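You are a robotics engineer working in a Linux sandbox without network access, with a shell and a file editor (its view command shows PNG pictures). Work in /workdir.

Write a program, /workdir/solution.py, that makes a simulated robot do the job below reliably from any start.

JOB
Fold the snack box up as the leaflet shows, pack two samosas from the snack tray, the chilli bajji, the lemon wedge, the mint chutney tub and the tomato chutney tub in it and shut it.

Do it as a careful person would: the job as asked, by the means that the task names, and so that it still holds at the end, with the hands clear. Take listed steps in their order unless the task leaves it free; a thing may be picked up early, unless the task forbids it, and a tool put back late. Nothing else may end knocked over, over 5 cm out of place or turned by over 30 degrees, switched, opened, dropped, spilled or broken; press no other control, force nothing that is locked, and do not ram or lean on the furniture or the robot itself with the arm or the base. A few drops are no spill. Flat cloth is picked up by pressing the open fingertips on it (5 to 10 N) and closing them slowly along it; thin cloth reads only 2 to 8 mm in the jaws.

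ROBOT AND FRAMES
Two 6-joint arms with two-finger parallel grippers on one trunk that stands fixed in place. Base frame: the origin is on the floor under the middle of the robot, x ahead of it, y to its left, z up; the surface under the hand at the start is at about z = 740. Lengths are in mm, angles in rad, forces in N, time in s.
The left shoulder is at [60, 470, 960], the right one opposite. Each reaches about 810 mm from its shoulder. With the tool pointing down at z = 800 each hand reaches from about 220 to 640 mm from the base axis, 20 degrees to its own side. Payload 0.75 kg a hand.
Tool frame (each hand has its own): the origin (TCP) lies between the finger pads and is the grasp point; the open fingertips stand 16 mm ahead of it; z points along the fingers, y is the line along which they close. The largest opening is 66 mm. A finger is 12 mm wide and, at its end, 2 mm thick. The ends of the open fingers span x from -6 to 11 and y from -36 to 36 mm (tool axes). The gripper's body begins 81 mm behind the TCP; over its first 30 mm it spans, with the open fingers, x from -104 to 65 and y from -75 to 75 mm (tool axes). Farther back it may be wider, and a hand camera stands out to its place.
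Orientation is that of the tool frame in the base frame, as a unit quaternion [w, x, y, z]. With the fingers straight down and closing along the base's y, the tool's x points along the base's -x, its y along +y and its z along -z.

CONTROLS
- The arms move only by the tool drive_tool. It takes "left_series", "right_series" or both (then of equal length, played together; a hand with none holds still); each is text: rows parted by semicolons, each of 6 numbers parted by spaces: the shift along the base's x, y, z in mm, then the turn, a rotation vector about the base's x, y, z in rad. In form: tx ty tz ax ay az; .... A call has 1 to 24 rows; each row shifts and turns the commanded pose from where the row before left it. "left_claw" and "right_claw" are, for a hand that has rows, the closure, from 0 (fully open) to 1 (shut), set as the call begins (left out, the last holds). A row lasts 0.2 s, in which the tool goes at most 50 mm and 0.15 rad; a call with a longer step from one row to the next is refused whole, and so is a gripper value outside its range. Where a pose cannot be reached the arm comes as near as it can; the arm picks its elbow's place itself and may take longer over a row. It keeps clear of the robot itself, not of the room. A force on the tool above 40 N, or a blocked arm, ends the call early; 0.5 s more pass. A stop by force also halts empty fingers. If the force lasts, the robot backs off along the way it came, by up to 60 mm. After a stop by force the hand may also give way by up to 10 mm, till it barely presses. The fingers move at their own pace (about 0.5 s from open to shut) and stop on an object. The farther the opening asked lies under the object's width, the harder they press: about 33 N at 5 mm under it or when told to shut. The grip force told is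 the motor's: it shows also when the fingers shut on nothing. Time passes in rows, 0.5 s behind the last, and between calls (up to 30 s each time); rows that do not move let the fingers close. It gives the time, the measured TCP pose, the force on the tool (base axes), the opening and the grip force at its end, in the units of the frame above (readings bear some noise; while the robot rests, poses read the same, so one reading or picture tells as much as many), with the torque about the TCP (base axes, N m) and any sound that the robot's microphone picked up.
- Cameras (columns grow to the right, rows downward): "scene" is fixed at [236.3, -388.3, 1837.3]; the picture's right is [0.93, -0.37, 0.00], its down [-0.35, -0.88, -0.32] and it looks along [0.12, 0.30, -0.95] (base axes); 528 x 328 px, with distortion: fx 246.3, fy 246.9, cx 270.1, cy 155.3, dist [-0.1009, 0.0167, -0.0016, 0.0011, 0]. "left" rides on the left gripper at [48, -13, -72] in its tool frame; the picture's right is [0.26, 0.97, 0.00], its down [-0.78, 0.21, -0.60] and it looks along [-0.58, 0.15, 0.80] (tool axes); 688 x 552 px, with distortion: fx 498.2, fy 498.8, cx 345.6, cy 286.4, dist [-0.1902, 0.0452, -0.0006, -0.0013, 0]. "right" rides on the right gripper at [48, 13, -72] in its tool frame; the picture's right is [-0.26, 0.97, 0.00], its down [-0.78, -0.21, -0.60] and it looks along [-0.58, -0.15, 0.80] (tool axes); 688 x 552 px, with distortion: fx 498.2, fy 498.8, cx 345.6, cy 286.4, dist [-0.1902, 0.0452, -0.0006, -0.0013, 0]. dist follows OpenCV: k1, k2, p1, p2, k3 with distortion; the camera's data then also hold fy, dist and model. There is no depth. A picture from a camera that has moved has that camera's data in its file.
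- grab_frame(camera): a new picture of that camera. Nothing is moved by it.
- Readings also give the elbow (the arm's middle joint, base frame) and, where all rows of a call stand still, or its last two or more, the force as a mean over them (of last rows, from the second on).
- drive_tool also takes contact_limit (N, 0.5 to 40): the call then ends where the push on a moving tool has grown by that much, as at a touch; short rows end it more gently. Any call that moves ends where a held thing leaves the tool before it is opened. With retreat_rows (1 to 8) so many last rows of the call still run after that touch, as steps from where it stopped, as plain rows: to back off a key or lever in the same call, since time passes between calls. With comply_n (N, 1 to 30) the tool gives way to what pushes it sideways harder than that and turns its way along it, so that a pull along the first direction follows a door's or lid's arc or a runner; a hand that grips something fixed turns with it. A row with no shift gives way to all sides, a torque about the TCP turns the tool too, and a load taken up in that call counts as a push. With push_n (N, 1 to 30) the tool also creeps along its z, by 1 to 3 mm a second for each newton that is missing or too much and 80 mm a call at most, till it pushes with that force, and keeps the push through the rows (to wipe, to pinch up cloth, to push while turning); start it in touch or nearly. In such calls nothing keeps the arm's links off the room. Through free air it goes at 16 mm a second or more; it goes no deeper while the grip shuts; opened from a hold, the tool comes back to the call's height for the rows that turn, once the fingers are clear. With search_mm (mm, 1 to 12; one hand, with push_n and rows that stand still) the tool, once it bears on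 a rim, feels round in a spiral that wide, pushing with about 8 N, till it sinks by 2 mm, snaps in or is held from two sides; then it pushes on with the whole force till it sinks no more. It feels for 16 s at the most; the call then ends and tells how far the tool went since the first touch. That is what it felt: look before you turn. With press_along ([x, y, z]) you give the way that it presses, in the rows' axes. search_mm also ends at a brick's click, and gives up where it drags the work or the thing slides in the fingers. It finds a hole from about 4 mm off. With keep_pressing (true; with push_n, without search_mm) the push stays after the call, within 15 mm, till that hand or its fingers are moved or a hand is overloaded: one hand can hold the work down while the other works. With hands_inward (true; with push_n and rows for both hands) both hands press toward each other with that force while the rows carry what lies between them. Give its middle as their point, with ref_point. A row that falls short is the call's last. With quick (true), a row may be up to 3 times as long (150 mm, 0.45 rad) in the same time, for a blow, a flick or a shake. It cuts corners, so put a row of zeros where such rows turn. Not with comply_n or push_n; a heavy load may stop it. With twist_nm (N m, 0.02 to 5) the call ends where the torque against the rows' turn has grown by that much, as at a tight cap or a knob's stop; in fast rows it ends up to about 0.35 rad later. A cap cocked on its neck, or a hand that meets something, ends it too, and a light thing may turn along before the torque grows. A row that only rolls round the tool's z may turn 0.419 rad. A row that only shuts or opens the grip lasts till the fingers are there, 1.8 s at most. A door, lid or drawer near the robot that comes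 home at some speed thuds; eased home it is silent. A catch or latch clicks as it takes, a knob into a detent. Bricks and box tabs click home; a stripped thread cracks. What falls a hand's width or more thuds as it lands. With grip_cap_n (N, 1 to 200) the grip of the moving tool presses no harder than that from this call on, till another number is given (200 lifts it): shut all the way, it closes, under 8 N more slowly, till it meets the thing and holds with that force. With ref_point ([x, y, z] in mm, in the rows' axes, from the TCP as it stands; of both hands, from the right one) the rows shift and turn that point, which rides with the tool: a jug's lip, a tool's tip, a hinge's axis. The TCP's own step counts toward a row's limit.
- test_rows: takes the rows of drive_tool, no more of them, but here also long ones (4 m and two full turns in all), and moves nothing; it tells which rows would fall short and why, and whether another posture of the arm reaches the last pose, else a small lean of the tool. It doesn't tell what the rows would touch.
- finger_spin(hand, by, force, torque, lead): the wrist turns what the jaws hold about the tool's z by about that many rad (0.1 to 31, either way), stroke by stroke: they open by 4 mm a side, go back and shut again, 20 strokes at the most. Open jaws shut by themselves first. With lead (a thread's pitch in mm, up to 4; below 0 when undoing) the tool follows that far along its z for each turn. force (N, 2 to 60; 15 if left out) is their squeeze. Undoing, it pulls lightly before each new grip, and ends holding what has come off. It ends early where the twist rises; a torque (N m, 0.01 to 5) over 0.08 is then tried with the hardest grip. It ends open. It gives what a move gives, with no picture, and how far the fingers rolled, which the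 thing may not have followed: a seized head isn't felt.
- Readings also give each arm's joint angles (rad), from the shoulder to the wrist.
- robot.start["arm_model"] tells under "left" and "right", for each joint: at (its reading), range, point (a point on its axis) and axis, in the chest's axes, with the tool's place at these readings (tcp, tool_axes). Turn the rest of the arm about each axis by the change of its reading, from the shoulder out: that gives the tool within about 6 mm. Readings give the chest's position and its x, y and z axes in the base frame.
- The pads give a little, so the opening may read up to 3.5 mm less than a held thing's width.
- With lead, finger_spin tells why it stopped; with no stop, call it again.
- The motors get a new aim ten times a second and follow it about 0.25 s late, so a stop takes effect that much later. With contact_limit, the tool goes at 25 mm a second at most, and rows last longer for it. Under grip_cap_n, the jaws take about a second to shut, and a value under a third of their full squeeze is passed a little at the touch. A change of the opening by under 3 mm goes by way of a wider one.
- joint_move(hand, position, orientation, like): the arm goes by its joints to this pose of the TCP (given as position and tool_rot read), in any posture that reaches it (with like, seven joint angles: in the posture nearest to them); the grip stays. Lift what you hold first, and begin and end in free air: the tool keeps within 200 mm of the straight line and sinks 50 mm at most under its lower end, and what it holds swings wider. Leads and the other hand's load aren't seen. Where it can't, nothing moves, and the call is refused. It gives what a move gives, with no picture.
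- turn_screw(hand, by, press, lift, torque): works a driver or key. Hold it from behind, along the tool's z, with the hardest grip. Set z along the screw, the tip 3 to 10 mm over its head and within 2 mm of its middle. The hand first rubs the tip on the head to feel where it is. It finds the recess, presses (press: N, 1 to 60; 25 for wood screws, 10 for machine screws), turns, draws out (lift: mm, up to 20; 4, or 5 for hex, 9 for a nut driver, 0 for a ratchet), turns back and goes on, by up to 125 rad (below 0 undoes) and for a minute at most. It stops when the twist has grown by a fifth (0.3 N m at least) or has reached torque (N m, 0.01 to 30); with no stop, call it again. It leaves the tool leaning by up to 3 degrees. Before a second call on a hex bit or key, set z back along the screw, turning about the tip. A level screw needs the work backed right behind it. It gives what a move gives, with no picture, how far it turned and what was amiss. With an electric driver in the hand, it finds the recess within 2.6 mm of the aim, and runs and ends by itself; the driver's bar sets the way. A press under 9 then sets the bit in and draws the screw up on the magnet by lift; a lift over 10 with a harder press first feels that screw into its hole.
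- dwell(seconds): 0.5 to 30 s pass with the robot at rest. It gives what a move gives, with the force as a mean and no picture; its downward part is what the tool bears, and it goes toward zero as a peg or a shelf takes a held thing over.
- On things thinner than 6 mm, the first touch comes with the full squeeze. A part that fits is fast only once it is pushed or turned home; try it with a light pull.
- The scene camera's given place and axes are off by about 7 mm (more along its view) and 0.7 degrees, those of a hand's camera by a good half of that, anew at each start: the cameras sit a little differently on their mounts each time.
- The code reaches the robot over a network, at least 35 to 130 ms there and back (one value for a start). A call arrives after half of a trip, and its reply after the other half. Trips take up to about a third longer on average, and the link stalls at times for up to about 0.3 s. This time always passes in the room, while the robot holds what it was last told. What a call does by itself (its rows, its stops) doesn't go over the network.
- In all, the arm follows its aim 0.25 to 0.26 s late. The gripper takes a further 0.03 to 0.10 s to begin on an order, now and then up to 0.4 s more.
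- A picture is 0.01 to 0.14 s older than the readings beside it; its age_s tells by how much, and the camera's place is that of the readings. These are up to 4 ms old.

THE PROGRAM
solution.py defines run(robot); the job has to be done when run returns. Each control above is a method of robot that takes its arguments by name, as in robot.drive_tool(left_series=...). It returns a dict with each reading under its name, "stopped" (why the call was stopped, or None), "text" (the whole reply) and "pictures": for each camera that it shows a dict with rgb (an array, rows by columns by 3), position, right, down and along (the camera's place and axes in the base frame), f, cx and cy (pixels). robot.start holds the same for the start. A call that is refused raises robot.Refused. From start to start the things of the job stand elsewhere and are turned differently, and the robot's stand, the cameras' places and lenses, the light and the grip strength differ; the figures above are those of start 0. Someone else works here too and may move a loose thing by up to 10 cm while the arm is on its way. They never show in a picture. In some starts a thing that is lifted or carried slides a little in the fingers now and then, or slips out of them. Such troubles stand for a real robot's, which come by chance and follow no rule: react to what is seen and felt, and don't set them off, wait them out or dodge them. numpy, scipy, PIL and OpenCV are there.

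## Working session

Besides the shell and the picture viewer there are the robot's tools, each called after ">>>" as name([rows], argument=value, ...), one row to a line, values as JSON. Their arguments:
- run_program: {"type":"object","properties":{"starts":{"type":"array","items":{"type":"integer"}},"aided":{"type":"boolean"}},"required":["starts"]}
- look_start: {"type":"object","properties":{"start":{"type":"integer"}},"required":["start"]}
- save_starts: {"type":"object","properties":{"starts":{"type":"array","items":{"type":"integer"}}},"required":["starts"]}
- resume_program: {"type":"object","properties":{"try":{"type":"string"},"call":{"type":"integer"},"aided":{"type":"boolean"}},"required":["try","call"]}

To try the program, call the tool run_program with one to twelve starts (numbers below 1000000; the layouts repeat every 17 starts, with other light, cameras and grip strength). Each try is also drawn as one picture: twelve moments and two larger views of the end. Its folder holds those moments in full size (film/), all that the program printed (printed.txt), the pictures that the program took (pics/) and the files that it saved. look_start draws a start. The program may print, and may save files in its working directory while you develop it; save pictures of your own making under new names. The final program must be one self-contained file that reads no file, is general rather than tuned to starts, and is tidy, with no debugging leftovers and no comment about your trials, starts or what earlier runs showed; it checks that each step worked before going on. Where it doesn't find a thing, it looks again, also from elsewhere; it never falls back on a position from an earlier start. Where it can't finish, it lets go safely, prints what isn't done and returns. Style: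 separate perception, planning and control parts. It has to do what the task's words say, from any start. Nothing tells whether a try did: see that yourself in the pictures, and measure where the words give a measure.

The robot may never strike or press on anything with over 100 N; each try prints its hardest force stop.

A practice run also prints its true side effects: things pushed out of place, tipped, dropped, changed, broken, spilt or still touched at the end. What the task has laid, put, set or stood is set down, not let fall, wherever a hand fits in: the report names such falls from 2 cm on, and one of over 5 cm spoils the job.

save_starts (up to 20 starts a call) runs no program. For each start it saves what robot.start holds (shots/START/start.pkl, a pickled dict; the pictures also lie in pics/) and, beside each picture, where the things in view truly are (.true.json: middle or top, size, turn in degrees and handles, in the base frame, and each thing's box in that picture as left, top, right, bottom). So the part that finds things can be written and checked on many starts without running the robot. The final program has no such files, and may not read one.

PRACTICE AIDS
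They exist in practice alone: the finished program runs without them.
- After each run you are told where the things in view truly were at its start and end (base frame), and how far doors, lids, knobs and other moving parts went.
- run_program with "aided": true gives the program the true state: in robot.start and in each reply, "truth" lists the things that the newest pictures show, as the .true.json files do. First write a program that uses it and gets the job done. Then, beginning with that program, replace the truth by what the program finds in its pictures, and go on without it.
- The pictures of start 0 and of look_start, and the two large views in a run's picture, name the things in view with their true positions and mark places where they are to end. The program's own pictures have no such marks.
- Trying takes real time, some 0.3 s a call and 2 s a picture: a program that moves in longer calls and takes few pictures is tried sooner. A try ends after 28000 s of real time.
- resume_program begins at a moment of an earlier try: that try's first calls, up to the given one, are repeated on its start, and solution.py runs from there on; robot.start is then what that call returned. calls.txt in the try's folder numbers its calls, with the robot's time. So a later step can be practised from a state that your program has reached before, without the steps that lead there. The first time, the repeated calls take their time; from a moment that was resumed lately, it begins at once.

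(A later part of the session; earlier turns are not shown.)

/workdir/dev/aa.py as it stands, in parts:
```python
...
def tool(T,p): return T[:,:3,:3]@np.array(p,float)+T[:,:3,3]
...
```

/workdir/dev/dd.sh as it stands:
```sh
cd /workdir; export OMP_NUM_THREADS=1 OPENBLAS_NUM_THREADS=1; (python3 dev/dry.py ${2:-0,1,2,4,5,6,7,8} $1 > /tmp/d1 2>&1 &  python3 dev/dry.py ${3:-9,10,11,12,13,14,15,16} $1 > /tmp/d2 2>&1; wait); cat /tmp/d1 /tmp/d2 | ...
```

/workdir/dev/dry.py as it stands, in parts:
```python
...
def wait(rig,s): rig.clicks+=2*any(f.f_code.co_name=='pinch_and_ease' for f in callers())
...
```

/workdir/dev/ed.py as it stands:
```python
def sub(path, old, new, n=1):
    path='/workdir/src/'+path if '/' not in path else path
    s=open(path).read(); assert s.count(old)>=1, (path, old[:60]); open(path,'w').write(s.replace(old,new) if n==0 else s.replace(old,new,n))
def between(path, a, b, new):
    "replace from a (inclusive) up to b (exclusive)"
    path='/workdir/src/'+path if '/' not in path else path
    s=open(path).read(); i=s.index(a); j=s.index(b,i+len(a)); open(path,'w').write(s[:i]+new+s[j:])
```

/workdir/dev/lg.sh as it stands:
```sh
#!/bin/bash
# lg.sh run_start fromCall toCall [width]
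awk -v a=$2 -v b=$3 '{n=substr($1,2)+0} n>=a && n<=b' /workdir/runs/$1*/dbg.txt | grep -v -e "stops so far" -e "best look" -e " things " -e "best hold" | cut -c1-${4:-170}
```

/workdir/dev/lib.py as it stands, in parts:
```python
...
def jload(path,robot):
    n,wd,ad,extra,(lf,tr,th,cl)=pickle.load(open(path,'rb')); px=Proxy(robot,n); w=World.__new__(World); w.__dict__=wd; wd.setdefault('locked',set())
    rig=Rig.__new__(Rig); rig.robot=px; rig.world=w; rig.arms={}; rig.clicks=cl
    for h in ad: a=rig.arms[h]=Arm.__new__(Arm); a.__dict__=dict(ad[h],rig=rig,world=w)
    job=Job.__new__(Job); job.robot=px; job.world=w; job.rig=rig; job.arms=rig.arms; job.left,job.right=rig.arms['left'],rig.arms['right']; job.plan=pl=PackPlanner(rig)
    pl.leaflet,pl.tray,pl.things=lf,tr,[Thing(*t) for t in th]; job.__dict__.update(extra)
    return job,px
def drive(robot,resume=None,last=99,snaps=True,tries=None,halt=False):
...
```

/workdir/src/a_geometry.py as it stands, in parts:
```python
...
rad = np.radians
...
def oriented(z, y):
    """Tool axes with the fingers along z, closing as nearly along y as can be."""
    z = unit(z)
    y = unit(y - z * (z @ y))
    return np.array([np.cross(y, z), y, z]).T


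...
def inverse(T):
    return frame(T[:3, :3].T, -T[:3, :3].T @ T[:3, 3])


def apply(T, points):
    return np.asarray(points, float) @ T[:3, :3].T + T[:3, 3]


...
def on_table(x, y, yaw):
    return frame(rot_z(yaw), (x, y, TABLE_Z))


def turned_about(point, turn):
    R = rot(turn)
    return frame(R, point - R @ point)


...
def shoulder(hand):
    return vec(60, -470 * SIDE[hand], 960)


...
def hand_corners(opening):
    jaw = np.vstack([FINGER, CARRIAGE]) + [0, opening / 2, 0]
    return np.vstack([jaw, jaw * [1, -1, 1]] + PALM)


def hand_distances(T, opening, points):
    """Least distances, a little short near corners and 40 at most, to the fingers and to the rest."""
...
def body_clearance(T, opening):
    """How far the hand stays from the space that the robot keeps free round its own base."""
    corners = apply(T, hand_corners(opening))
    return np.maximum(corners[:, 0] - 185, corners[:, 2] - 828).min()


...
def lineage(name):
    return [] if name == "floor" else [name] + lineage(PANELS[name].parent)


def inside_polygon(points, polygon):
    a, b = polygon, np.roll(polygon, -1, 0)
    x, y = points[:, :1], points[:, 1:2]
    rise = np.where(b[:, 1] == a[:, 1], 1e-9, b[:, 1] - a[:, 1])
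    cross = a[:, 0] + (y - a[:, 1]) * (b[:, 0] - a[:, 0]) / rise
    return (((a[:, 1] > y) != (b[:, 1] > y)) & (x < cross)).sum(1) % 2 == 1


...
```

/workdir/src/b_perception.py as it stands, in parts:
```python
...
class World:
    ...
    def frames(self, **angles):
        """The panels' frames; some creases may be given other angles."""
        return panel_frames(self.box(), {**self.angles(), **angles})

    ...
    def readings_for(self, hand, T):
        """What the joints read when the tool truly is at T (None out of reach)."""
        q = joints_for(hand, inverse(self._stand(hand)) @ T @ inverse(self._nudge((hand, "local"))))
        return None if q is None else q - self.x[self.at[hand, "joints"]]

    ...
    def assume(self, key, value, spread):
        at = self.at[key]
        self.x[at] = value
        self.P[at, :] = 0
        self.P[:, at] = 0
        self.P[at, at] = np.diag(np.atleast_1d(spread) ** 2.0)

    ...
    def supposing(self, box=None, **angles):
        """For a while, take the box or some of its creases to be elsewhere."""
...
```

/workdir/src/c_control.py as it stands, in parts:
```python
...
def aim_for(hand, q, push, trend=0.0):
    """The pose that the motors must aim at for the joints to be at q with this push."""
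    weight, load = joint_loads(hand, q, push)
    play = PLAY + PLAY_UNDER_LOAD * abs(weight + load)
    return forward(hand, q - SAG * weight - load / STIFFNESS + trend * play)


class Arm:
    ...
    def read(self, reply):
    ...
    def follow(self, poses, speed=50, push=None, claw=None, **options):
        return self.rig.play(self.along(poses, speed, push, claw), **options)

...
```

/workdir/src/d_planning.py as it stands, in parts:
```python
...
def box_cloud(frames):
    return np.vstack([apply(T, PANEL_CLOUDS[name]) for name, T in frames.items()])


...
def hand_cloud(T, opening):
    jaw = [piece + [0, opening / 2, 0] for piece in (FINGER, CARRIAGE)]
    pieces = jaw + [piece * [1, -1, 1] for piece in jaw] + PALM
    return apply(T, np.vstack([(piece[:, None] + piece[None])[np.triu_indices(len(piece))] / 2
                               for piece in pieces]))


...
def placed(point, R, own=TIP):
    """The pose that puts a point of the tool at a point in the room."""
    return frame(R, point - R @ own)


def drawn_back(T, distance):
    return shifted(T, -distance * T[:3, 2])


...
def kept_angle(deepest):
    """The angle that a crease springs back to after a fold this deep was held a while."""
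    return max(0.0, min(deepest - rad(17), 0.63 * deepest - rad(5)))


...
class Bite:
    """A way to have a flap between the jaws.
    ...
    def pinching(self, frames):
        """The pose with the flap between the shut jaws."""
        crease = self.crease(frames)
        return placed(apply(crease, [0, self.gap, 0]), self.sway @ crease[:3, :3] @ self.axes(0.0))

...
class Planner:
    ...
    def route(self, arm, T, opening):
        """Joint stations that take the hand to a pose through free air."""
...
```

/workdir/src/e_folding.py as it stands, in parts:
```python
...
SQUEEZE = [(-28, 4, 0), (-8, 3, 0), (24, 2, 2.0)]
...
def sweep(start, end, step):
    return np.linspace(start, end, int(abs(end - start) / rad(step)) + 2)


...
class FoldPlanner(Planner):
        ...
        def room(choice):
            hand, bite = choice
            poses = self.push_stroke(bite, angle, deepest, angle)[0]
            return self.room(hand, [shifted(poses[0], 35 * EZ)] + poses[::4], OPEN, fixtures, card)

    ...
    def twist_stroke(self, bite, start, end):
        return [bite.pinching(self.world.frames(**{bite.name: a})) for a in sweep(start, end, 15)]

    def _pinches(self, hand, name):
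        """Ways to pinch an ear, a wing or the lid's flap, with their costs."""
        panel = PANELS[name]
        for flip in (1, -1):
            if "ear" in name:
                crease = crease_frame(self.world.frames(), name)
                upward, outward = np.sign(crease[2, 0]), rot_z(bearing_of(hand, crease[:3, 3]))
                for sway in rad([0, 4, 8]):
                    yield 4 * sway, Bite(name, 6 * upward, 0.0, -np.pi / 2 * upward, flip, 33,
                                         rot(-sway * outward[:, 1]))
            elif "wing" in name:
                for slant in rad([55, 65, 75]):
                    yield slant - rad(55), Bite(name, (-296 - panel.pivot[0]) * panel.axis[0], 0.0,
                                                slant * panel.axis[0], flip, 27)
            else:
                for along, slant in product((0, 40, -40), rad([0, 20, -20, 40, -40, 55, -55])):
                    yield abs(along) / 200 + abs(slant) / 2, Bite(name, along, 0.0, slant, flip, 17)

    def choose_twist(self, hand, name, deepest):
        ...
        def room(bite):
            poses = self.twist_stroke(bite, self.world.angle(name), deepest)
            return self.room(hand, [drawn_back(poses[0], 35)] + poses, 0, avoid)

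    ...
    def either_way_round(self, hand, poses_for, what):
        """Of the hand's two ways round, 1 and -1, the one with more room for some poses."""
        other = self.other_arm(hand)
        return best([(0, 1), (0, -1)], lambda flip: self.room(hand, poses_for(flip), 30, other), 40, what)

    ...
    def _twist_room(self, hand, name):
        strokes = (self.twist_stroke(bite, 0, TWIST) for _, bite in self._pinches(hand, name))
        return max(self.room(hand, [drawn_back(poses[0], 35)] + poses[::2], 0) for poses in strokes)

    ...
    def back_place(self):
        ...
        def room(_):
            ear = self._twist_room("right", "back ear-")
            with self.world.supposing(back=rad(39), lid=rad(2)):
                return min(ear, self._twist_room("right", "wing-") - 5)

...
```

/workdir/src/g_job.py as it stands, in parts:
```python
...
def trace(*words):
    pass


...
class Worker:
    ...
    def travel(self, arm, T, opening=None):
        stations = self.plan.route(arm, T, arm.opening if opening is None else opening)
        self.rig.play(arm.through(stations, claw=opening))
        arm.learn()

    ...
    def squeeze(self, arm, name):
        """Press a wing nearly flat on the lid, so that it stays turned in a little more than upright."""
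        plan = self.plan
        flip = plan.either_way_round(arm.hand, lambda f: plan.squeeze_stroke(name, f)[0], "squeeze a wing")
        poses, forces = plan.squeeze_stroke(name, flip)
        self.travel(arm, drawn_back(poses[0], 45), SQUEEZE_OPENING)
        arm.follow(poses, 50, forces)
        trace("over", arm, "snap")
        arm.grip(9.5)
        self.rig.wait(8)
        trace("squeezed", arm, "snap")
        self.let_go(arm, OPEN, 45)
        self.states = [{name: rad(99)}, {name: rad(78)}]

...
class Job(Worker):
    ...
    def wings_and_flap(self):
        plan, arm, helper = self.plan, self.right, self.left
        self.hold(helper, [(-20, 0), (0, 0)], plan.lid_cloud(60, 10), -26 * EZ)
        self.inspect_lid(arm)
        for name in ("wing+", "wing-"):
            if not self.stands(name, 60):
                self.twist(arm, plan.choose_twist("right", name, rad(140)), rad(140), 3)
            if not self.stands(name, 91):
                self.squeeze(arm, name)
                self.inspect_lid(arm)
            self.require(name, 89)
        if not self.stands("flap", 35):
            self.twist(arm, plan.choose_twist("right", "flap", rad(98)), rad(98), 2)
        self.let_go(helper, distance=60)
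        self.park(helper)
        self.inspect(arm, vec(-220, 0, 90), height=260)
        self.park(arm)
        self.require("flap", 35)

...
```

```bash
cd /workdir; cat > /tmp/e.py <<'E'
exec(open('/workdir/dev/ed.py').read())
between('e_folding.py','# Getting the jaws astride the lid and a wing','# Swinging the lid over',
'''SQUEEZE = rad([110, 132, 152, 170])     # a wing's angles as the jaws press it down on the lid

''')
between('e_folding.py','    def squeeze_stroke','    # ---- the front and the back',
'''    def squeezing(self, name, flip, angle, outward=0.0):
        """The pose and the opening with the lid and a wing as a wedge between the jaws."""
        lid, panel, half = self.world.frames()["lid"], PANELS[name], (np.pi - angle) / 2
        middle, across = (np.cos(half) * a + np.sin(half) * b for a, b in ((-panel.out, EZ), (EZ, panel.out)))
        tip = panel.pivot * [0, 1, 1] - 286 * EX + middle * (33 * np.cos(half) - 9) + outward * panel.out
        return lid @ placed(tip, oriented(EX, flip * across)), 66 * np.sin(half) + 3

    def squeeze_stroke(self, name, flip):
        """Poses that come in beside a wing, push it over and follow it down."""
        beside = self.squeezing(name, flip, SQUEEZE[0], 42)[0]
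        return [drawn_back(beside, 45), beside] + [self.squeezing(name, flip, angle)[0] for angle in SQUEEZE]

''')
between('g_job.py','        flip = plan.either_way_round(arm.hand, lambda f: plan.squeeze_stroke','        self.rig.wait(8)',
'''        flip = plan.either_way_round(arm.hand, partial(plan.squeeze_stroke, name), "squeeze a wing")
        way = plan.squeeze_stroke(name, flip)
        self.travel(arm, way[0], plan.squeezing(name, flip, SQUEEZE[0])[1] + 3)
        arm.follow(way[1:2], 60)
        for angle in SQUEEZE:
            T, opening = plan.squeezing(name, flip, angle)
            arm.follow([T], 40, None, opening)
            trace("over", arm, "snap")
''')
E
python /tmp/e.py; cat > dev/q1.py <<'E'
exec(open('/workdir/dev/lib.py').read())
class R: start={}; Refused=KeyError
os.chdir('/tmp')
job,px=jload('/workdir/runs/060_start10/s10.pkl',R()); w=job.world; pl=job.plan
print(np.degrees([w.angle('back'),w.angle('lid')]))
for yaw in (84,90,96):
  for y in (-10,10,30,50):
    out=[]
    for x in (360,375,390,405):
      with w.supposing(on_table(x,y,rad(yaw))):
        r=[]
        for n in ('wing+','wing-'):
            r.append(max(pl.room('right',[drawn_back(P[0],35)]+P,0) for P in (pl.twist_stroke(b,0,rad(140)) for _,b in pl._pinches('right',n))))
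            r.append(max(pl.room('right',pl.squeeze_stroke(n,f),30) for f in (1,-1)))
        r.append(pl._twist_room('right','back ear-'))
        out.append('%3.0f %3.0f %3.0f %3.0f %3.0f'%tuple(r))
    print(yaw,y,' | '.join(out))
E
python dev/q1.py
```

```text
[37.5  3.2]
84 -10   3  27  32  40  40 |   8  32  29  40  40 |  13  38  26  40  40 |  17  40  25  40  39
84 10   5  29  29  40  40 |   5  34  26  40  40 |   6  40  27  40  38 |  10  40  29  40  33
84 30  12  33  29  40  40 |  12  37  31  40  36 |  13  40  33  40  31 |  13  40  36  40  25
84 50  20  37  32  40  34 |  20  40  34  40  29 |  21  40  37  40  23 |  16  40  39  40  16
90 -10  16  40  31  40  40 |  21  40  33  40  40 |  26  40  33  40  39 |  32  40  24  40  33
90 10  18  40  28  40  40 |  23  40  30  40  37 |  28  40  32  40  32 |  32  40  27  40  27
90 30  16  40  26  40  35 |  20  40  28  40  30 |  23  40  31  40  25 |  26  40  33  40  18
90 50  10  40  32  40  28 |  14  40  34  40  22 |  17  40  37  40  15 |  21  40  39  40   7
96 -10  32  40  24  40  40 |  38  40  17  40  38 |  40  40  19  40  33 |  40  40  22  40  28
96 10  33  40  22  40  37 |  39  40  22  40  32 |  40  40  24  40  26 |  40  40  21  40  20
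96 30  34  40  25  40  30 |  40  40  27  40  24 |  40  40  29  40  17 |  40  40  19  40   9
96 50  32  40  30  40  21 |  35  40  32  40  14 |  38  40  27  40   5 |  40  40  16  40 -11
```

```bash
cd /workdir; cat > dev/q1.py <<'E'
exec(open('/workdir/dev/lib.py').read())
class R: start={}; Refused=KeyError
os.chdir('/tmp')
for k in (10,1,0,2):
    job,px=jload('/workdir/runs/060_start%d/s10.pkl'%k,R()); w=job.world; pl=job.plan
    b=pl.choose_twist('right','wing+',rad(140)); P=pl.twist_stroke(b,0,rad(140))
    for T in [drawn_back(P[0],35),P[0]]:
        q=w.readings_for('right',T); A=aim_for('right',q,np.zeros(3)); c=hand_cloud(A,28); d=np.linalg.norm((c-shoulder('right'))[:,:2],axis=1); i=d.argmin(); j=c[:,0].argmin()
        print(k,np.degrees(b.slant),b.flip,q.round(2).tolist(),d[i].round(),c[i],c[j])
job,px=jload('/workdir/runs/060_start10/s10.pkl',R()); w=job.world; pl=job.plan
for yaw in (80,84,90,96):
  for x,y in ((360,10),(380,10),(400,10),(380,40)):
    with w.supposing(on_table(x,y,rad(yaw))):
      o=[]
      for n in ('wing+','wing-'):
        for sl in (35,45,55,65,75,85):
          o.append('/'.join('%.0f'%max(0,pl.room('right',[drawn_back(P[0],35)]+P,0)) for f in (1,-1) for P in [pl.twist_stroke(Bite(n,(-296-PANELS[n].pivot[0])*PANELS[n].axis[0],0.,rad(sl)*PANELS[n].axis[0],f,27),0,rad(140))]))
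        o.append('|')
      print(yaw,x,y,' '.join(o))
E
python dev/q1.py
```

```text
10 55.0 -1 [1.42, -0.36, 2.95, -1.93, 0.67, 0.52] 58.0 [  77.8 -414.5 1007.2] [  31.2 -376.5  985.4]
10 55.0 -1 [1.28, -0.14, 2.9, -2.28, 0.72, 0.79] 85.0 [ 100.1 -395.2  988.2] [  54.1 -356.8  965.7]
1 75.0 1 [0.4, -0.31, 2.79, 1.65, 0.6, -0.86] 106.0 [ 161.6 -441.1 1015.7] [ 161.6 -441.1 1015.7]
1 75.0 1 [0.52, -0.13, 2.75, 1.97, 0.57, -1.12] 123.0 [ 170.3 -414.9  993.6] [ 170.3 -414.9  993.6]
0 75.0 1 [0.3, -0.32, 2.78, 1.54, 0.65, -0.85] 109.0 [ 167.6 -455.6 1018.2] [ 167.6 -455.6 1018.2]
0 75.0 1 [0.44, -0.15, 2.75, 1.85, 0.6, -1.1] 124.0 [ 176.7 -429.3  995.5] [ 176.7 -429.3  995.5]
2 75.0 1 [0.5, -0.34, 2.79, 1.74, 0.48, -0.83] 99.0 [ 149.5 -426.5 1020.1] [ 149.5 -426.5 1020.1]
2 75.0 1 [0.61, -0.15, 2.75, 2.13, 0.47, -1.17] 121.0 [ 159.9 -401.   996.9] [ 159.9 -401.   996.9]
80 360 10 0/6 0/26 0/14 0/7 0/0 13/0 | 2/0 20/10 0/0 5/5 26/31 4/40 |
80 380 10 0/7 0/24 0/13 0/1 0/0 19/0 | 0/0 18/3 0/0 9/9 28/28 8/38 |
80 400 10 0/7 0/22 0/13 0/0 0/0 25/0 | 0/0 14/0 1/1 12/12 31/24 11/34 |
80 380 40 0/7 0/35 0/25 0/5 0/0 13/0 | 0/0 25/0 4/3 5/5 27/23 14/33 |
84 360 10 0/7 0/14 0/5 0/0 0/0 19/0 | 0/0 13/2 0/0 14/14 23/29 6/39 |
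84 380 10 0/8 0/12 0/5 0/0 2/0 26/0 | 0/0 6/0 2/1 18/16 26/25 9/35 |
84 400 10 0/8 0/12 0/7 0/0 8/0 33/0 | 0/0 0/0 4/0 21/11 29/20 13/31 |
84 380 40 0/8 0/24 0/16 0/0 0/0 29/0 | 0/0 8/0 3/1 14/11 35/20 15/30 |
90 360 10 0/8 0/0 0/0 0/0 18/0 33/0 | 0/0 0/0 6/2 28/14 20/24 8/34 |
90 380 10 0/8 0/0 0/0 0/0 24/0 40/0 | 0/0 0/0 9/0 31/8 23/19 12/30 |
90 400 10 0/8 0/2 0/0 0/0 32/0 40/0 | 0/0 0/0 0/0 26/1 27/14 15/25 |
90 380 40 0/9 0/12 0/0 0/0 18/0 40/0 | 0/0 0/0 4/0 27/2 32/14 18/25 |
96 360 10 0/0 0/0 0/0 12/0 33/0 40/0 | 0/0 0/0 0/0 22/3 19/17 10/29 |
96 380 10 0/0 0/0 0/0 16/0 40/0 40/0 | 0/0 0/0 0/0 3/0 22/11 14/24 |
96 400 10 0/1 0/0 0/0 20/0 40/0 40/0 | 0/0 0/0 0/0 0/0 25/3 18/19 |
96 380 40 0/9 0/7 0/0 7/0 39/0 40/0 | 0/0 0/0 0/0 0/0 30/5 20/19 |
```

```bash
cd /workdir; cat > /tmp/e.py <<'E'
exec(open('/workdir/dev/ed.py').read())
sub('a_geometry.py','''keeps free round its own base."""
    corners = apply(T, hand_corners(opening))
    return np.maximum(corners[:, 0] - 185, corners[:, 2] - 828).min()''','''keeps free round its base and shoulders."""
    x, y, z = apply(T, hand_corners(opening)).T
    return min(np.maximum(x - 185, z - 828).min(), np.hypot(x - 60, abs(y) - 470).min() - 76)''')
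sub('e_folding.py','rad([55, 65, 75]):\n                    yield slant - rad(55),','rad([55, 65, 75, 85]):\n                    yield (slant - rad(55)) / 2,')
sub('e_folding.py','return min(ear, self._twist_room("right", "wing-") - 5)','return min(ear, *(self._twist_room("right", "wing" + s) - 5 for s in "+-"))')
sub('g_job.py','plan.choose_twist("right", name, rad(140)), rad(140), 3)','plan.choose_twist("right", name, rad(132)), rad(132), 2)')
sub('g_job.py','{name: rad(99)}, {name: rad(78)}','{name: rad(99)}, {name: rad(75)}')
E
python /tmp/e.py; cat > solution.py <<'E'
exec(open('/workdir/dev/lib.py').read())
def run(robot): drive(robot, resume=('060_start2',10), snaps=True, tries=2)
E
bash dev/dd.sh 2,10 10 | cut -c1-900
```

```text
10 17s  <8> BRING [365.  20.] 84 <11> carry the samosa(12,1.8) <12> carry the samosa(12,2.1) <13> carry the chilli bajji(12,1.4) <14> carry the lemon wedge(12,1.4) <15> carry the mint chutney(12,3.5) <16> carry the tomato chutn(8,3.2)
9 18s  <2> BRING [430. -20.] 90 <5> BRING [365. -50.] 90 <8> BRING [380.  20.] 90 <11> carry the samosa(12,2.4) <12> carry the samosa(12,1.6) <13> carry the chilli bajji(12,1.7) <14> carry the lemon wedge(12,1.6) <15> carry the mint chutney(11,2.2) <16> carry the tomato chutn(12,3.3)
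10 16s  <8> BRING [365.  20.] 84 <11> carry the samosa(12,1.8) <12> carry the samosa(12,2.1) <13> carry the chilli bajji(12,1.4) <14> carry the lemon wedge(12,1.4) <15> carry the mint chutney(12,3.5) <16> carry the tomato chutn(8,3.2)
11 14s  <2> BRING [430.  20.] 90 <11> carry the samosa(12,1.2) <12> carry the samosa(12,1.6) <13> carry the chilli bajji(12,1.9) <14> carry the lemon wedge(12,2.0) <15> carry the mint chutney(12,2.8) <16> carry the tomato chutn(12,2.4)
12 15s  <2> BRING [422.   0.] 90 <11> carry the samosa(12,1.6) <12> carry the samosa(12,1.9) <13> carry the chilli bajji(12,1.2) <14> carry the lemon wedge(5,2.2) <15> carry the mint chutney(12,3.3) <16> carry the tomato chutn(12,3.8)
13 14s  <2> BRING [430.  20.] 90 <5> BRING [380.   0.] 90 <11> carry the samosa(12,1.5) <12> carry the samosa(12,2.4) <13> carry the chilli bajji(12,1.2) <14> carry the lemon wedge(12,2.0) <15> carry the mint chutney(12,2.7) <16> carry the tomato chutn(12,3.8)
14 13s  <2> BRING [430.  10.] 90 <11> carry the samosa(12,1.5) <12> carry the samosa(12,1.8) <13> carry the chilli bajji(12,2.1) <14> carry the lemon wedge(12,2.0) <15> carry the mint chutney(12,3.8) <16> carry the tomato chutn(12,3.4)
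15 15s  <2> BRING [430.  20.] 90 <8> move the mint chutney (7,1.2) <11> carry the samosa(6,1.5) <12> carry the samosa(12,1.2) <13> carry the chilli bajji(12,2.1) <14> carry the lemon wedge(12,2.0) <15> carry the mint chutney(12,3.7) <16> carry the tomato chutn(12,4.2)
16 17s  <2> BRING [422.  60.] 90 <8> move the mint chutney (7,2.1); carry the mint chutney(12,1.5); BRING [380.  20.] 90 <11> carry the samosa(12,2.5) <12> carry the samosa(12,2.2) <13> carry the chilli bajji(12,1.5) <14> carry the lemon wedge(12,1.4) <15> carry the mint chutney(12,3.7) <16> carry the tomato chutn(12,3.7)
```

>>> resume_program(try="060_start2", call=297, aided=true)

```text
start 2: the program ran to its end; ended at 978 s after 109 calls; force stops 0; side effects: none; picture: runs/061_start2/film.png
truly, at the start (base frame, mm): snack box middle [424.0, -28.0, 741.0], turned 170.0 degrees; samosa middle [589.0, 349.0, 762.0], turned -73.0 degrees; snack box inside top [423.0, -29.0, 743.0], turned 170.0 degrees; samosa middle [558.0, 410.0, 762.0], turned -133.0 degrees; chilli bajji middle [684.0, 313.0, 756.0], turned -43.0 degrees; lemon wedge middle [648.0, 268.0, 755.0], turned -33.0 degrees; mint chutney tub middle [380.0, -489.0, 755.0], turned -46.0 degrees; tomato chutney tub middle [504.0, -466.0, 755.0], turned -18.0 degrees; snack box right back ear middle [284.0, -125.0, 741.0], turned to 0.0 degrees (shut 90.0, open 0.0); snack box back wall middle [403.0, -147.0, 741.0], turned to -0.0 degrees (shut 90.0, open 0.0); snack box right side middle [305.0, -7.0, 741.0], turned to 0.0 degrees (shut 90.0, open 0.0); snack box right lid wing middle [273.0, -244.0, 741.0], turned to 0.0 degrees (shut 90.0, open 0.0); snack box lid middle [383.0, -260.0, 741.0], turned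 to 0.0 degrees (shut 90.0, open 0.0); snack box left back ear middle [521.0, -167.0, 741.0], turned to 0.0 degrees (shut 90.0, open 0.0); snack box left side middle [542.0, -49.0, 741.0], turned to 0.0 degrees (shut 90.0, open 0.0); snack box right front ear middle [326.0, 114.0, 741.0], turned to -0.0 degrees (shut 90.0, open 0.0)
truly, at the end (base frame, mm): snack box middle [396.0, 30.0, 741.0], turned 170.0 degrees; samosa middle [589.0, 349.0, 762.0], turned -73.0 degrees; snack box inside top [396.0, 28.0, 743.0], turned 170.0 degrees; samosa middle [558.0, 410.0, 762.0], turned -133.0 degrees; chilli bajji middle [684.0, 313.0, 756.0], turned -43.0 degrees; lemon wedge middle [648.0, 268.0, 755.0], turned -33.0 degrees; mint chutney tub middle [380.0, -489.0, 755.0], turned -46.0 degrees; tomato chutney tub middle [504.0, -466.0, 755.0], turned -18.0 degrees; snack box lid flap middle [345.0, -280.0, 866.0], turned to -1.9 degrees (shut 90.0, open 0.0); snack box lid middle [361.0, -185.0, 812.0], turned to -1.9 degrees (shut 90.0, open 0.0); snack box left lid wing middle [457.0, -195.0, 829.0], turned to 74.1 degrees (shut 90.0, open 0.0); snack box right lid wing middle [273.0, -164.0, 830.0], turned to 97.2 degrees (shut 90.0, open 0.0); snack box wall top middle [412.0, 122.0, 789.0], turned to 91.5 degrees (shut 90.0, open 0.0); snack box front wall middle [412.0, 125.0, 766.0], turned to 89.4 degrees (shut 90.0, open 0.0); snack box inner wall middle [411.0, 118.0, 766.0], turned to 87.7 degrees (shut 90.0, open 0.0); snack box back wall middle [377.0, -86.0, 754.0], turned to 31.4 degrees (shut 90.0, open 0.0)
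truly, parts that move: snack box right back ear turns from 90 (shut) to 0 (open) degrees: 0 at the start, -21.4 to 148.9 on the way, 87.8 at the end; snack box back wall turns from 90 (shut) to 0 (open) degrees: -0 at the start, -1.3 to 90.5 on the way, 31.4 at the end; snack box right side turns from 90 (shut) to 0 (open) degrees: 0 at the start, 0 to 143.8 on the way, 91.3 at the end; snack box right lid wing turns from 90 (shut) to 0 (open) degrees: 0 at the start, 0 to 162.5 on the way, 97.2 at the end; snack box lid turns from 90 (shut) to 0 (open) degrees: 0 at the start, -3.5 to 14.8 on the way, -1.9 at the end; snack box left back ear turns from 90 (shut) to 0 (open) degrees: 0 at the start, -9.9 to 149 on the way, 87.9 at the end; snack box left side turns from 90 (shut) to 0 (open) degrees: 0 at the start, 0 to 139.3 on the way, 91.2 at the end; snack box right front ear turns from 90 (shut) to 0 (open) degrees: -0 at the start, -8.8 to 150.1 on the way, 89.6 at the end
```

```bash
cd /workdir; cat dev/dd.sh; bash dev/lg.sh 061_start2 297 375 150
```

```text
cd /workdir; export OMP_NUM_THREADS=1 OPENBLAS_NUM_THREADS=1; (python3 dev/dry.py ${2:-0,1,2,4,5,6,7,8} $1 > /tmp/d1 2>&1 &  python3 dev/dry.py ${3:-9,10,11,12,13,14,15,16} $1 > /tmp/d2 2>&1; wait); cat /tmp/d1 /tmp/d2 | cut -c1-900
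[297] ==== STEP 10 fold the lid's wings and flap in wall 0 cpu 1
[299] hold l [-20.   2.   4.] lag [ 0.4 -1.8 -0.2] ex [  1.  -0. -26.] w 0.0 sq 26
[301] look r 121/135 at 388 21 87 err 0.5 -0.7 0.1 f=91 top=89 inner=89 b=37 lid=4 side+=88 fear+=91 bear+=86 side-=90 fear-=90 bear-=87 | flap=1 Rsid
[301] best turn the wing room 25 cost 0.26
[304] pinch r [-249.  119.  129.] lag [ 0.7 -0.1  0.8] ex [ 3. -2. -0.] w 1.6 sq 33
[305] pinch r [-239.   81.  142.] lag [ 3.  -6.6  3.4] ex [ 6. -5. -2.] w 2.4 sq 33
[310] best squeeze a wing room 40 cost 0.00
[313] over r [-235.   78.  131.] lag [ 0.2 -0.4  0.3] ex [-0.  0. -1.] w 40.9 sq 0
[314] snap | Rwing=71 b=26 lid=-2
[315] over r [-236.   73.  130.] lag [ 0.2 -0.2 -0. ] ex [ 0. -0. -1.] w 29.8 sq 0
[316] snap | 
[317] over r [-236.   71.  128.] lag [-1.4 -0.9 -0.2] ex [-3.  2.  2.] w 18.7 sq 0
[318] snap | flap=-9
[319] over r [-240.   69.  124.] lag [-0.5 -0.8  0.7] ex [-3.  2.  3.] w 9.7 sq 0
[320] snap | 
[321] squeezed r [-240.   70.  124.] lag [ 0.4 -2.   1.4] ex [-3.  2.  3.] w 9.7 sq 0
[322] snap | 
[327] look r 129/148 at 389 23 86 err 0.4 -1.6 -0.1 b=25 lid=-1 wing+=69 | top=92
[327] TROUBLE the wing+ stands at only 69 degrees
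[334] look l 114/156 at 388 20 86 err -2.0 1.3 -0.2 f=88 bear+=88 fear-=94 bear-=89 | Lfear=90
[337] look r 123/127 at 389 21 87 err -0.7 0.6 -0.0 b=28 lid=-3 | 
[340] hold l [-20.   1.   3.] lag [-0.5 -0.7  0.7] ex [  1.   1. -25.] w 0.0 sq 26
[342] look r 150/155 at 389 21 86 err -0.9 -0.5 -0.1 flap=-9 | 
[342] best squeeze a wing room 35 cost 0.00
[345] over r [-263.   84.   92.] lag [-1.  -6.8 -0.5] ex [ 0. -2. -1.] w 41.2 sq 2
[346] snap | Rwing=107 flap=-6 b=29
[347]    ! stopped in row 4 (right hand): the held thing left the tool; the commanded pose is now the measured one
[350] over r [-263.   80.   90.] lag [-1.9 -7.5 -0.4] ex [-1. -2. -1.] w 29.9 sq 1
[351] snap | Rwing=120 flap=-3 b=27 lid=-1
[352] over r [-264.   77.   87.] lag [-1.9 -7.1  0.2] ex [-1. -2. -1.] w 18.2 sq 5
[353] snap | Rwing=134 lid=-3
[354]    ! stopped in row 3 (right hand): the held thing left the tool; the commanded pose is now the measured one
[357] over r [-265.   74.   84.] lag [-1.9 -6.  -0.1] ex [ 0. -3. -1.] w 8.3 sq 4
[358] snap | Rwing=162
[359] squeezed r [-265.   73.   83.] lag [-1.9 -4.5  0.2] ex [ 0. -3. -1.] w 8.3 sq 4
[360] snap | 
[365] look r 154/160 at 390 23 88 err -1.1 0.1 0.2 flap=-6 wing+=96 | 
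[365] best turn the wing room 25 cost 0.17
[369] pinch r [-280. -118.   82.] lag [ 0.9 -0.9 -0.4] ex [ 1. -0. -1.] w 1.9 sq 34
[370] pinch r [-273.  -75.  100.] lag [ 1.5  0.7 -0.7] ex [ 2. -1. -2.] w 2.0 sq 33
[375] best squeeze a wing room 40 cost 0.00
```

```bash
cd /workdir; cat dev/sh.py; ls runs/061_start2 | head -60 | tr '\n' ' '; python dev/sh.py r061 3 0.7 301 314 320 327 346 358; bash dev/lg.sh 061_start2 375 410 150
```

```text
import sys,glob,cv2,numpy as np,os
# sh.py [run] cols scale names...
a=sys.argv[1:]
d=sorted(glob.glob('/workdir/runs/*'))[-1]
if not a[0].isdigit(): d=glob.glob('/workdir/runs/'+a.pop(0)[1:]+'*')[0]
cols=int(a[0]); sc=float(a[1]); ims=[]
for n in a[2:]:
    for f in sorted(glob.glob(d+'/'+n+('' if '.' in n else '.jpg'))):
        i=cv2.resize(cv2.imread(f),None,fx=sc,fy=sc,interpolation=cv2.INTER_AREA if sc<1 else cv2.INTER_CUBIC); cv2.putText(i,os.path.basename(f)[:-4],(4,16),0,.55,(0,255,255),1,cv2.LINE_AA); ims.append(i)
H=max(i.shape[0] for i in ims);W=max(i.shape[1] for i in ims); S=np.zeros((H*-(-len(ims)//cols),W*cols,3),np.uint8)
for k,i in enumerate(ims): S[k//cols*H:k//cols*H+i.shape[0],k%cols*W:k%cols*W+i.shape[1]]=i
cv2.imwrite('/workdir/v/a.png',S); print(S.shape)
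301.jpg 314.jpg 316.jpg 318.jpg 320.jpg 322.jpg 327.jpg 334.jpg 337.jpg 342.jpg 346.jpg 351.jpg 353.jpg 358.jpg 360.jpg 365.jpg 379.jpg 384.jpg 389.jpg 391.jpg 393.jpg 399.jpg calls.txt dbg.txt film film.png pics printed.txt s10.pkl solution.py (772, 1446, 3)
[375] best squeeze a wing room 40 cost 0.00
[378] over r [-267.  -80.   88.] lag [ 0.7  2.9 -1. ] ex [-0.  2. -1.] w 41.0 sq 1
[379] snap | Lwing=105 flap=-4
[380]    ! stopped in row 4 (right hand): the held thing left the tool; the commanded pose is now the measured one
[383] over r [-269.  -78.   88.] lag [ 2.4  5.4 -3.2] ex [ 1.  1. -2.] w 30.1 sq 1
[384] snap | Lwing=109 flap=-2
[385]    ! stopped in row 3 (right hand): the held thing left the tool; the commanded pose is now the measured one
[386]    ! stopped (right hand): the held thing left the tool; the commanded pose is now the measured one
[388] over r [-268.  -70.   84.] lag [-0.2 -0.2 -1.2] ex [ 0. -0. -1.] w 19.5 sq 0
[389] snap | Lwing=74
[390] over r [-268.  -68.   80.] lag [-0.9 -0.  -0.4] ex [-0. -0. -1.] w 8.4 sq 0
[391] snap | b=28
[392] squeezed r [-269.  -68.   78.] lag [-0.4 -0.7  0.6] ex [ 0. -0. -1.] w 8.4 sq 0
[393] snap | 
[399] look r 92/99 at 388 27 80 err -0.4 -0.1 0.5 inner=86 b=32 flap=-4 bear+=85 bear-=86 wing-=74 | b=31
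[399] TROUBLE the wing- stands at only 74 degrees
[406] GAVE UP the wing- stands at only 74 degrees
```

View /workdir/v/a.png

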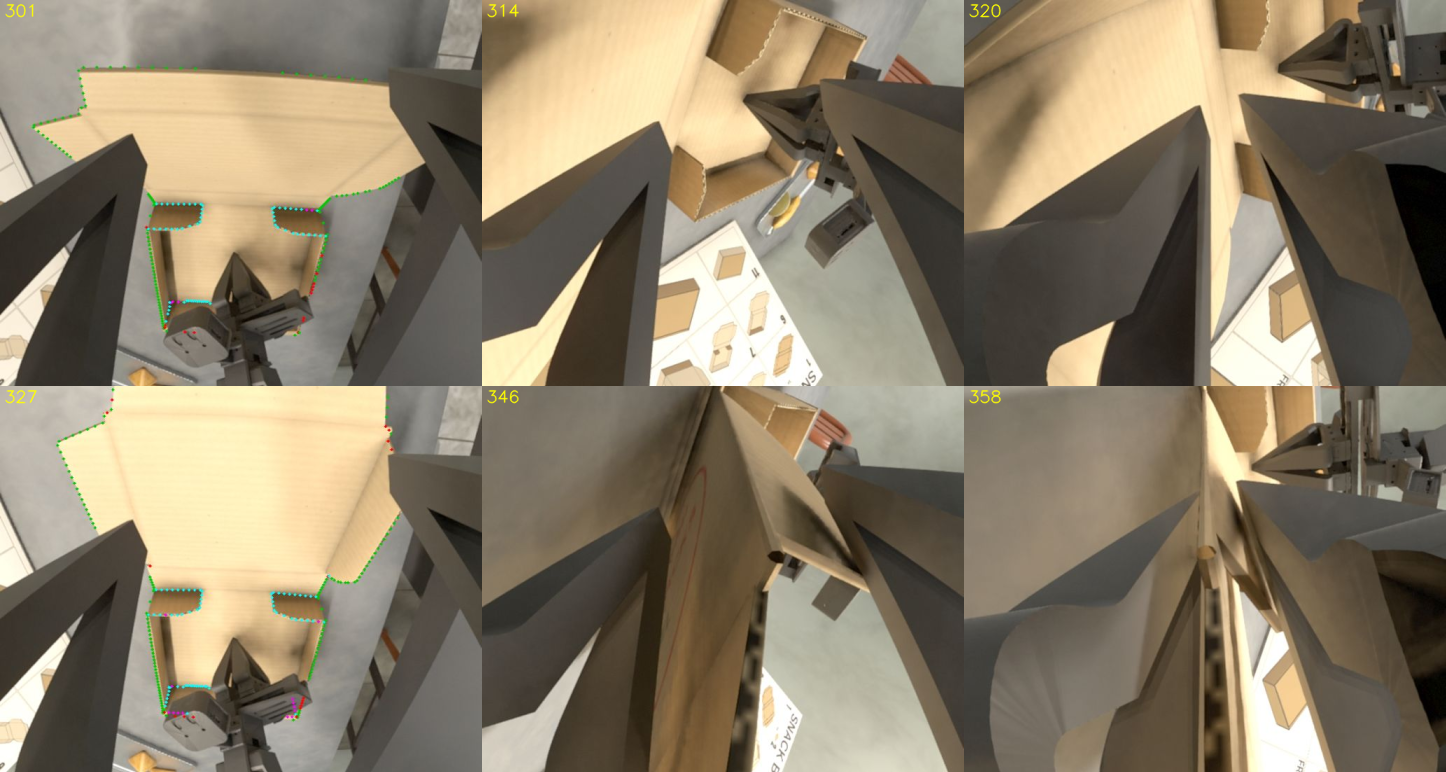

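```bash
cd /workdir; ls runs/061_start2/film; sed -n 1,22p runs/061_start2/calls.txt | tr '\n' ';'; cat > dev/q1.py <<'E'
exec(open('/workdir/dev/lib.py').read())
class R: start={}; Refused=KeyError
os.chdir('/tmp')
job,px=jload('/workdir/runs/061_start2/s10.pkl',R()); w=job.world; pl=job.plan; arm=job.right
w.assume('back',rad(37),.01); w.assume('lid',rad(4),.01)
b=pl.choose_twist('right','wing+',rad(132)); print(np.degrees(b.slant),b.flip)
for name,P in (('twist',pl.twist_stroke(b,0,rad(132))),):
  for T,a in zip(P,sweep(0,rad(132),15)):
    fr=w.frames(**{'wing+':a}); L=inverse(fr['lid']); c=apply(L@T,hand_cloud(np.eye(4),2)); 
    d=[min(hand_distances(T,2,apply(fr[n],PANEL_CLOUDS[n]))) for n in ('lid','flap')]
    print('%.0f'%np.degrees(a),np.round(d),w.readings_for('right',T).round(2).tolist())
w.assume('wing+',rad(75),.01)
arm.goal=w.readings_for('right',drawn_back(pl.twist_stroke(b,0,kept_angle(rad(132)))[-1],35)); arm.opening=24
f=pl.either_way_round('right',partial(pl.squeeze_stroke,'wing+'),'x'); way=pl.squeeze_stroke('wing+',f); st=pl.route(arm,way[0],44); print(f,arm.goal.round(2).tolist(),np.round(st,2).tolist())
fr=w.frames(); card=box_cloud({n:T for n,T in fr.items() if 'lid' in lineage(n)})
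for a,bb in zip([arm.goal]+st,st):
    print([round(min(hand_distances(w.tool('right',q),44,card))) for q in np.linspace(a,bb,12)])
for T in way: print(np.round(hand_distances(T,44,card)),w.readings_for('right',T).round(2).tolist())
E
python dev/q1.py
```

```text
00_0s.png
01_40s.png
02_66s.png
03_112s.png
04_172s.png
05_247s.png
06_317s.png
07_442s.png
08_610s.png
09_804s.png
10_872s.png
11_978s.png
1 3.0 s drive_tool;2 3.1 s grab_frame;3 3.5 s grab_frame;4 3.9 s grab_frame;5 7.4 s drive_tool;6 7.5 s grab_frame;7 7.7 s grab_frame;8 10.1 s drive_tool;9 10.2 s grab_frame;10 10.4 s grab_frame;11 15.1 s drive_tool;12 15.2 s grab_frame;13 15.4 s grab_frame;14 20.6 s drive_tool;15 20.7 s grab_frame;16 20.9 s grab_frame;17 24.0 s drive_tool;18 24.1 s grab_frame;19 24.6 s grab_frame;20 26.5 s drive_tool;21 28.5 s drive_tool;22 28.6 s grab_frame;85.0 1
0 [13. 14.] [0.46, -0.08, 2.65, 1.65, 0.63, -0.84]
15 [13. 14.] [0.49, -0.1, 2.63, 1.59, 0.6, -0.49]
29 [13. 14.] [0.51, -0.11, 2.6, 1.5, 0.58, -0.13]
44 [13. 13.] [0.52, -0.11, 2.56, 1.42, 0.58, 0.22]
59 [13. 10.] [0.51, -0.1, 2.52, 1.34, 0.6, 0.55]
73 [13.  7.] [0.5, -0.09, 2.49, 1.28, 0.62, 0.86]
88 [13.  4.] [0.48, -0.06, 2.45, 1.24, 0.66, 1.14]
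103 [10. -2.] [0.46, -0.03, 2.42, 1.21, 0.69, 1.39]
117 [ 5. -6.] [0.43, -0.0, 2.4, 1.2, 0.73, 1.63]
132 [ 1. -8.] [0.4, 0.03, 2.38, 1.2, 0.77, 1.86]
1 [0.4, -0.2, 2.48, 1.11, 0.74, 1.07] [[0.4, -0.32, 2.39, 0.94, 0.85, 1.31], [0.07, -0.39, 2.55, 1.02, 1.08, -1.0], [0.34, -0.19, 2.59, 1.28, 0.8, -1.15]]
[18, 22, 23, 27, 30, 34, 38, 40, 40, 40, 40, 40]
[40, 40, 40, 40, 40, 40, 40, 40, 39, 38, 37, 36]
[36, 32, 29, 26, 23, 20, 18, 16, 15, 13, 12, 12]
[12. 26.] [0.34, -0.19, 2.59, 1.28, 0.8, -1.15]
[-2. -2.] [0.48, -0.03, 2.57, 1.53, 0.68, -1.32]
[-2. -1.] [0.4, 0.07, 2.44, 1.42, 0.73, -1.28]
[5. 5.] [0.38, 0.08, 2.43, 1.42, 0.74, -1.1]
[12.  7.] [0.37, 0.09, 2.42, 1.42, 0.75, -0.94]
[14.  7.] [0.36, 0.11, 2.43, 1.42, 0.75, -0.8]
```

```bash
cd /workdir; python dev/sh.py r061 3 0.7 346 351 353 379 384 389
```

```text
(772, 1446, 3)
```

View /workdir/v/a.png

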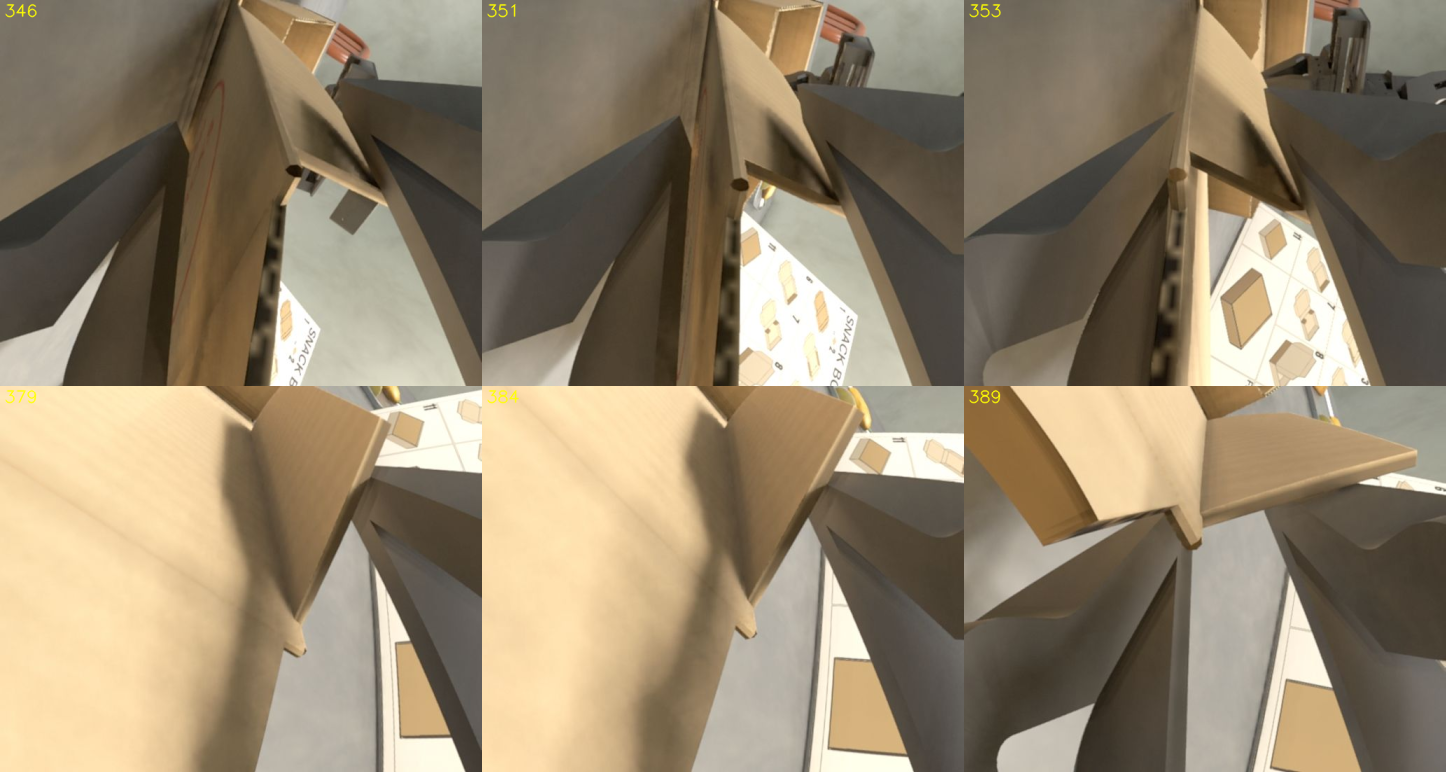

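```bash
cd /workdir; cat > dev/q1.py <<'E'
exec(open('/workdir/dev/lib.py').read())
class R: start={}; Refused=KeyError
os.chdir('/tmp')
job,px=jload('/workdir/runs/061_start2/s10.pkl',R()); w=job.world; pl=job.plan; arm=job.right
w.assume('back',rad(37),.01); w.assume('lid',rad(3),.01)
def stroke(n,sl,f,gap,x,deep,tilt):
    b=Bite(n,(x-PANELS[n].pivot[0])*PANELS[n].axis[0],0.,rad(sl)*PANELS[n].axis[0],f,gap); P=[]
    for a in sweep(0,deep,15):
        T=b.pinching(w.frames(**{n:a})); t=np.interp(a,[rad(100),deep],[0,tilt])
        P.append(T@turned_about(TIP,-EX*t*f))
    return P
def pen(n,T,a):
    fr=w.frames(**{n:a}); out=[]
    for pn in ('lid','flap'):
        g=np.mgrid[-367:-250:1.5,-92:92:1.5].reshape(2,-1).T; g=g[inside_polygon(g,PANELS[pn].outline)]
        best_=0
        for dz in np.arange(-8,30,1.):
            if min(hand_distances(T,2,apply(fr[pn],np.c_[g,np.full(len(g),CARD-dz)])))>0: break
        out.append(dz)
    return out
for n in ('wing+','wing-'):
  for sl in (35,45,55,65,75,85):
    for f in (1,-1):
      o=[]
      for tilt in (0,8,14):
        P=stroke(n,sl,f,31,-297,rad(160),rad(tilt)); o.append('%3.0f %3.0f'%tuple(pen(n,P[-1],rad(160))))
      r=[]
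      for yaw in (84,90,96,102):
        with w.supposing(on_table(380,20,rad(yaw))):
          P=stroke(n,sl,f,31,-297,rad(160),rad(8)); r.append('%3.0f'%max(0,pl.room('right',[drawn_back(P[0],35)]+P,0)))
      print(n,sl,'%2d'%f,' | '.join(o),' room',*r)
E
python dev/q1.py
```

```text
wing+ 35  1   3  29 |  -4  25 |  -5  13  room   0   0   0   0
wing+ 35 -1   3  29 |  -4  25 |  -5  13  room   0   0   0   0
wing+ 45  1   2  29 |  -2  26 |  -5  13  room   0   0   0   0
wing+ 45 -1   2  29 |  -3  26 |  -5  13  room  18   0   0   0
wing+ 55  1   3  29 |  -1   8 |  -4   0  room   0   0   0   0
wing+ 55 -1   3  29 |  -1  25 |  -4  -1  room   0   0   0   0
wing+ 65  1   5  22 |   1  11 |  -2   2  room   0   0   9  29
wing+ 65 -1   5  20 |   0  11 |  -2   2  room   0   0   0   0
wing+ 75  1   7  26 |   3  14 |   0   6  room   0  20  40  40
wing+ 75 -1   7  24 |   2  14 |  -1   5  room   0   0   0   0
wing+ 85  1  10  29 |   5  21 |   2  10  room  27  40  40  40
wing+ 85 -1   9  28 |   4  19 |   1   8  room   0   0   0   0
wing- 35  1   3  29 |  -4  25 |  -5  13  room   0   0   0   0
wing- 35 -1   3  29 |  -4  25 |  -5  13  room   0   0   0   0
wing- 45  1   2  29 |  -3  26 |  -5  13  room   0   0   0   0
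wing- 45 -1   2  29 |  -2  26 |  -5  13  room   0   0   0   0
wing- 55  1   3  29 |  -1  25 |  -4   0  room   0   0   0   0
wing- 55 -1   3  29 |  -1   8 |  -4   0  room   0   0   0   0
wing- 65  1   5  20 |   0  11 |  -3   2  room   3   7   0   0
wing- 65 -1   5  22 |   1  11 |  -2   2  room   5   2   0   0
wing- 75  1   7  24 |   2  14 |  -1   5  room   1   0   0   0
wing- 75 -1   7  26 |   3  14 |   0   6  room  20  13   4   0
wing- 85  1   9  28 |   4  19 |   1   8  room   0   0   0   0
wing- 85 -1   9  29 |   5  22 |   2   9  room  30  24  18   9
```

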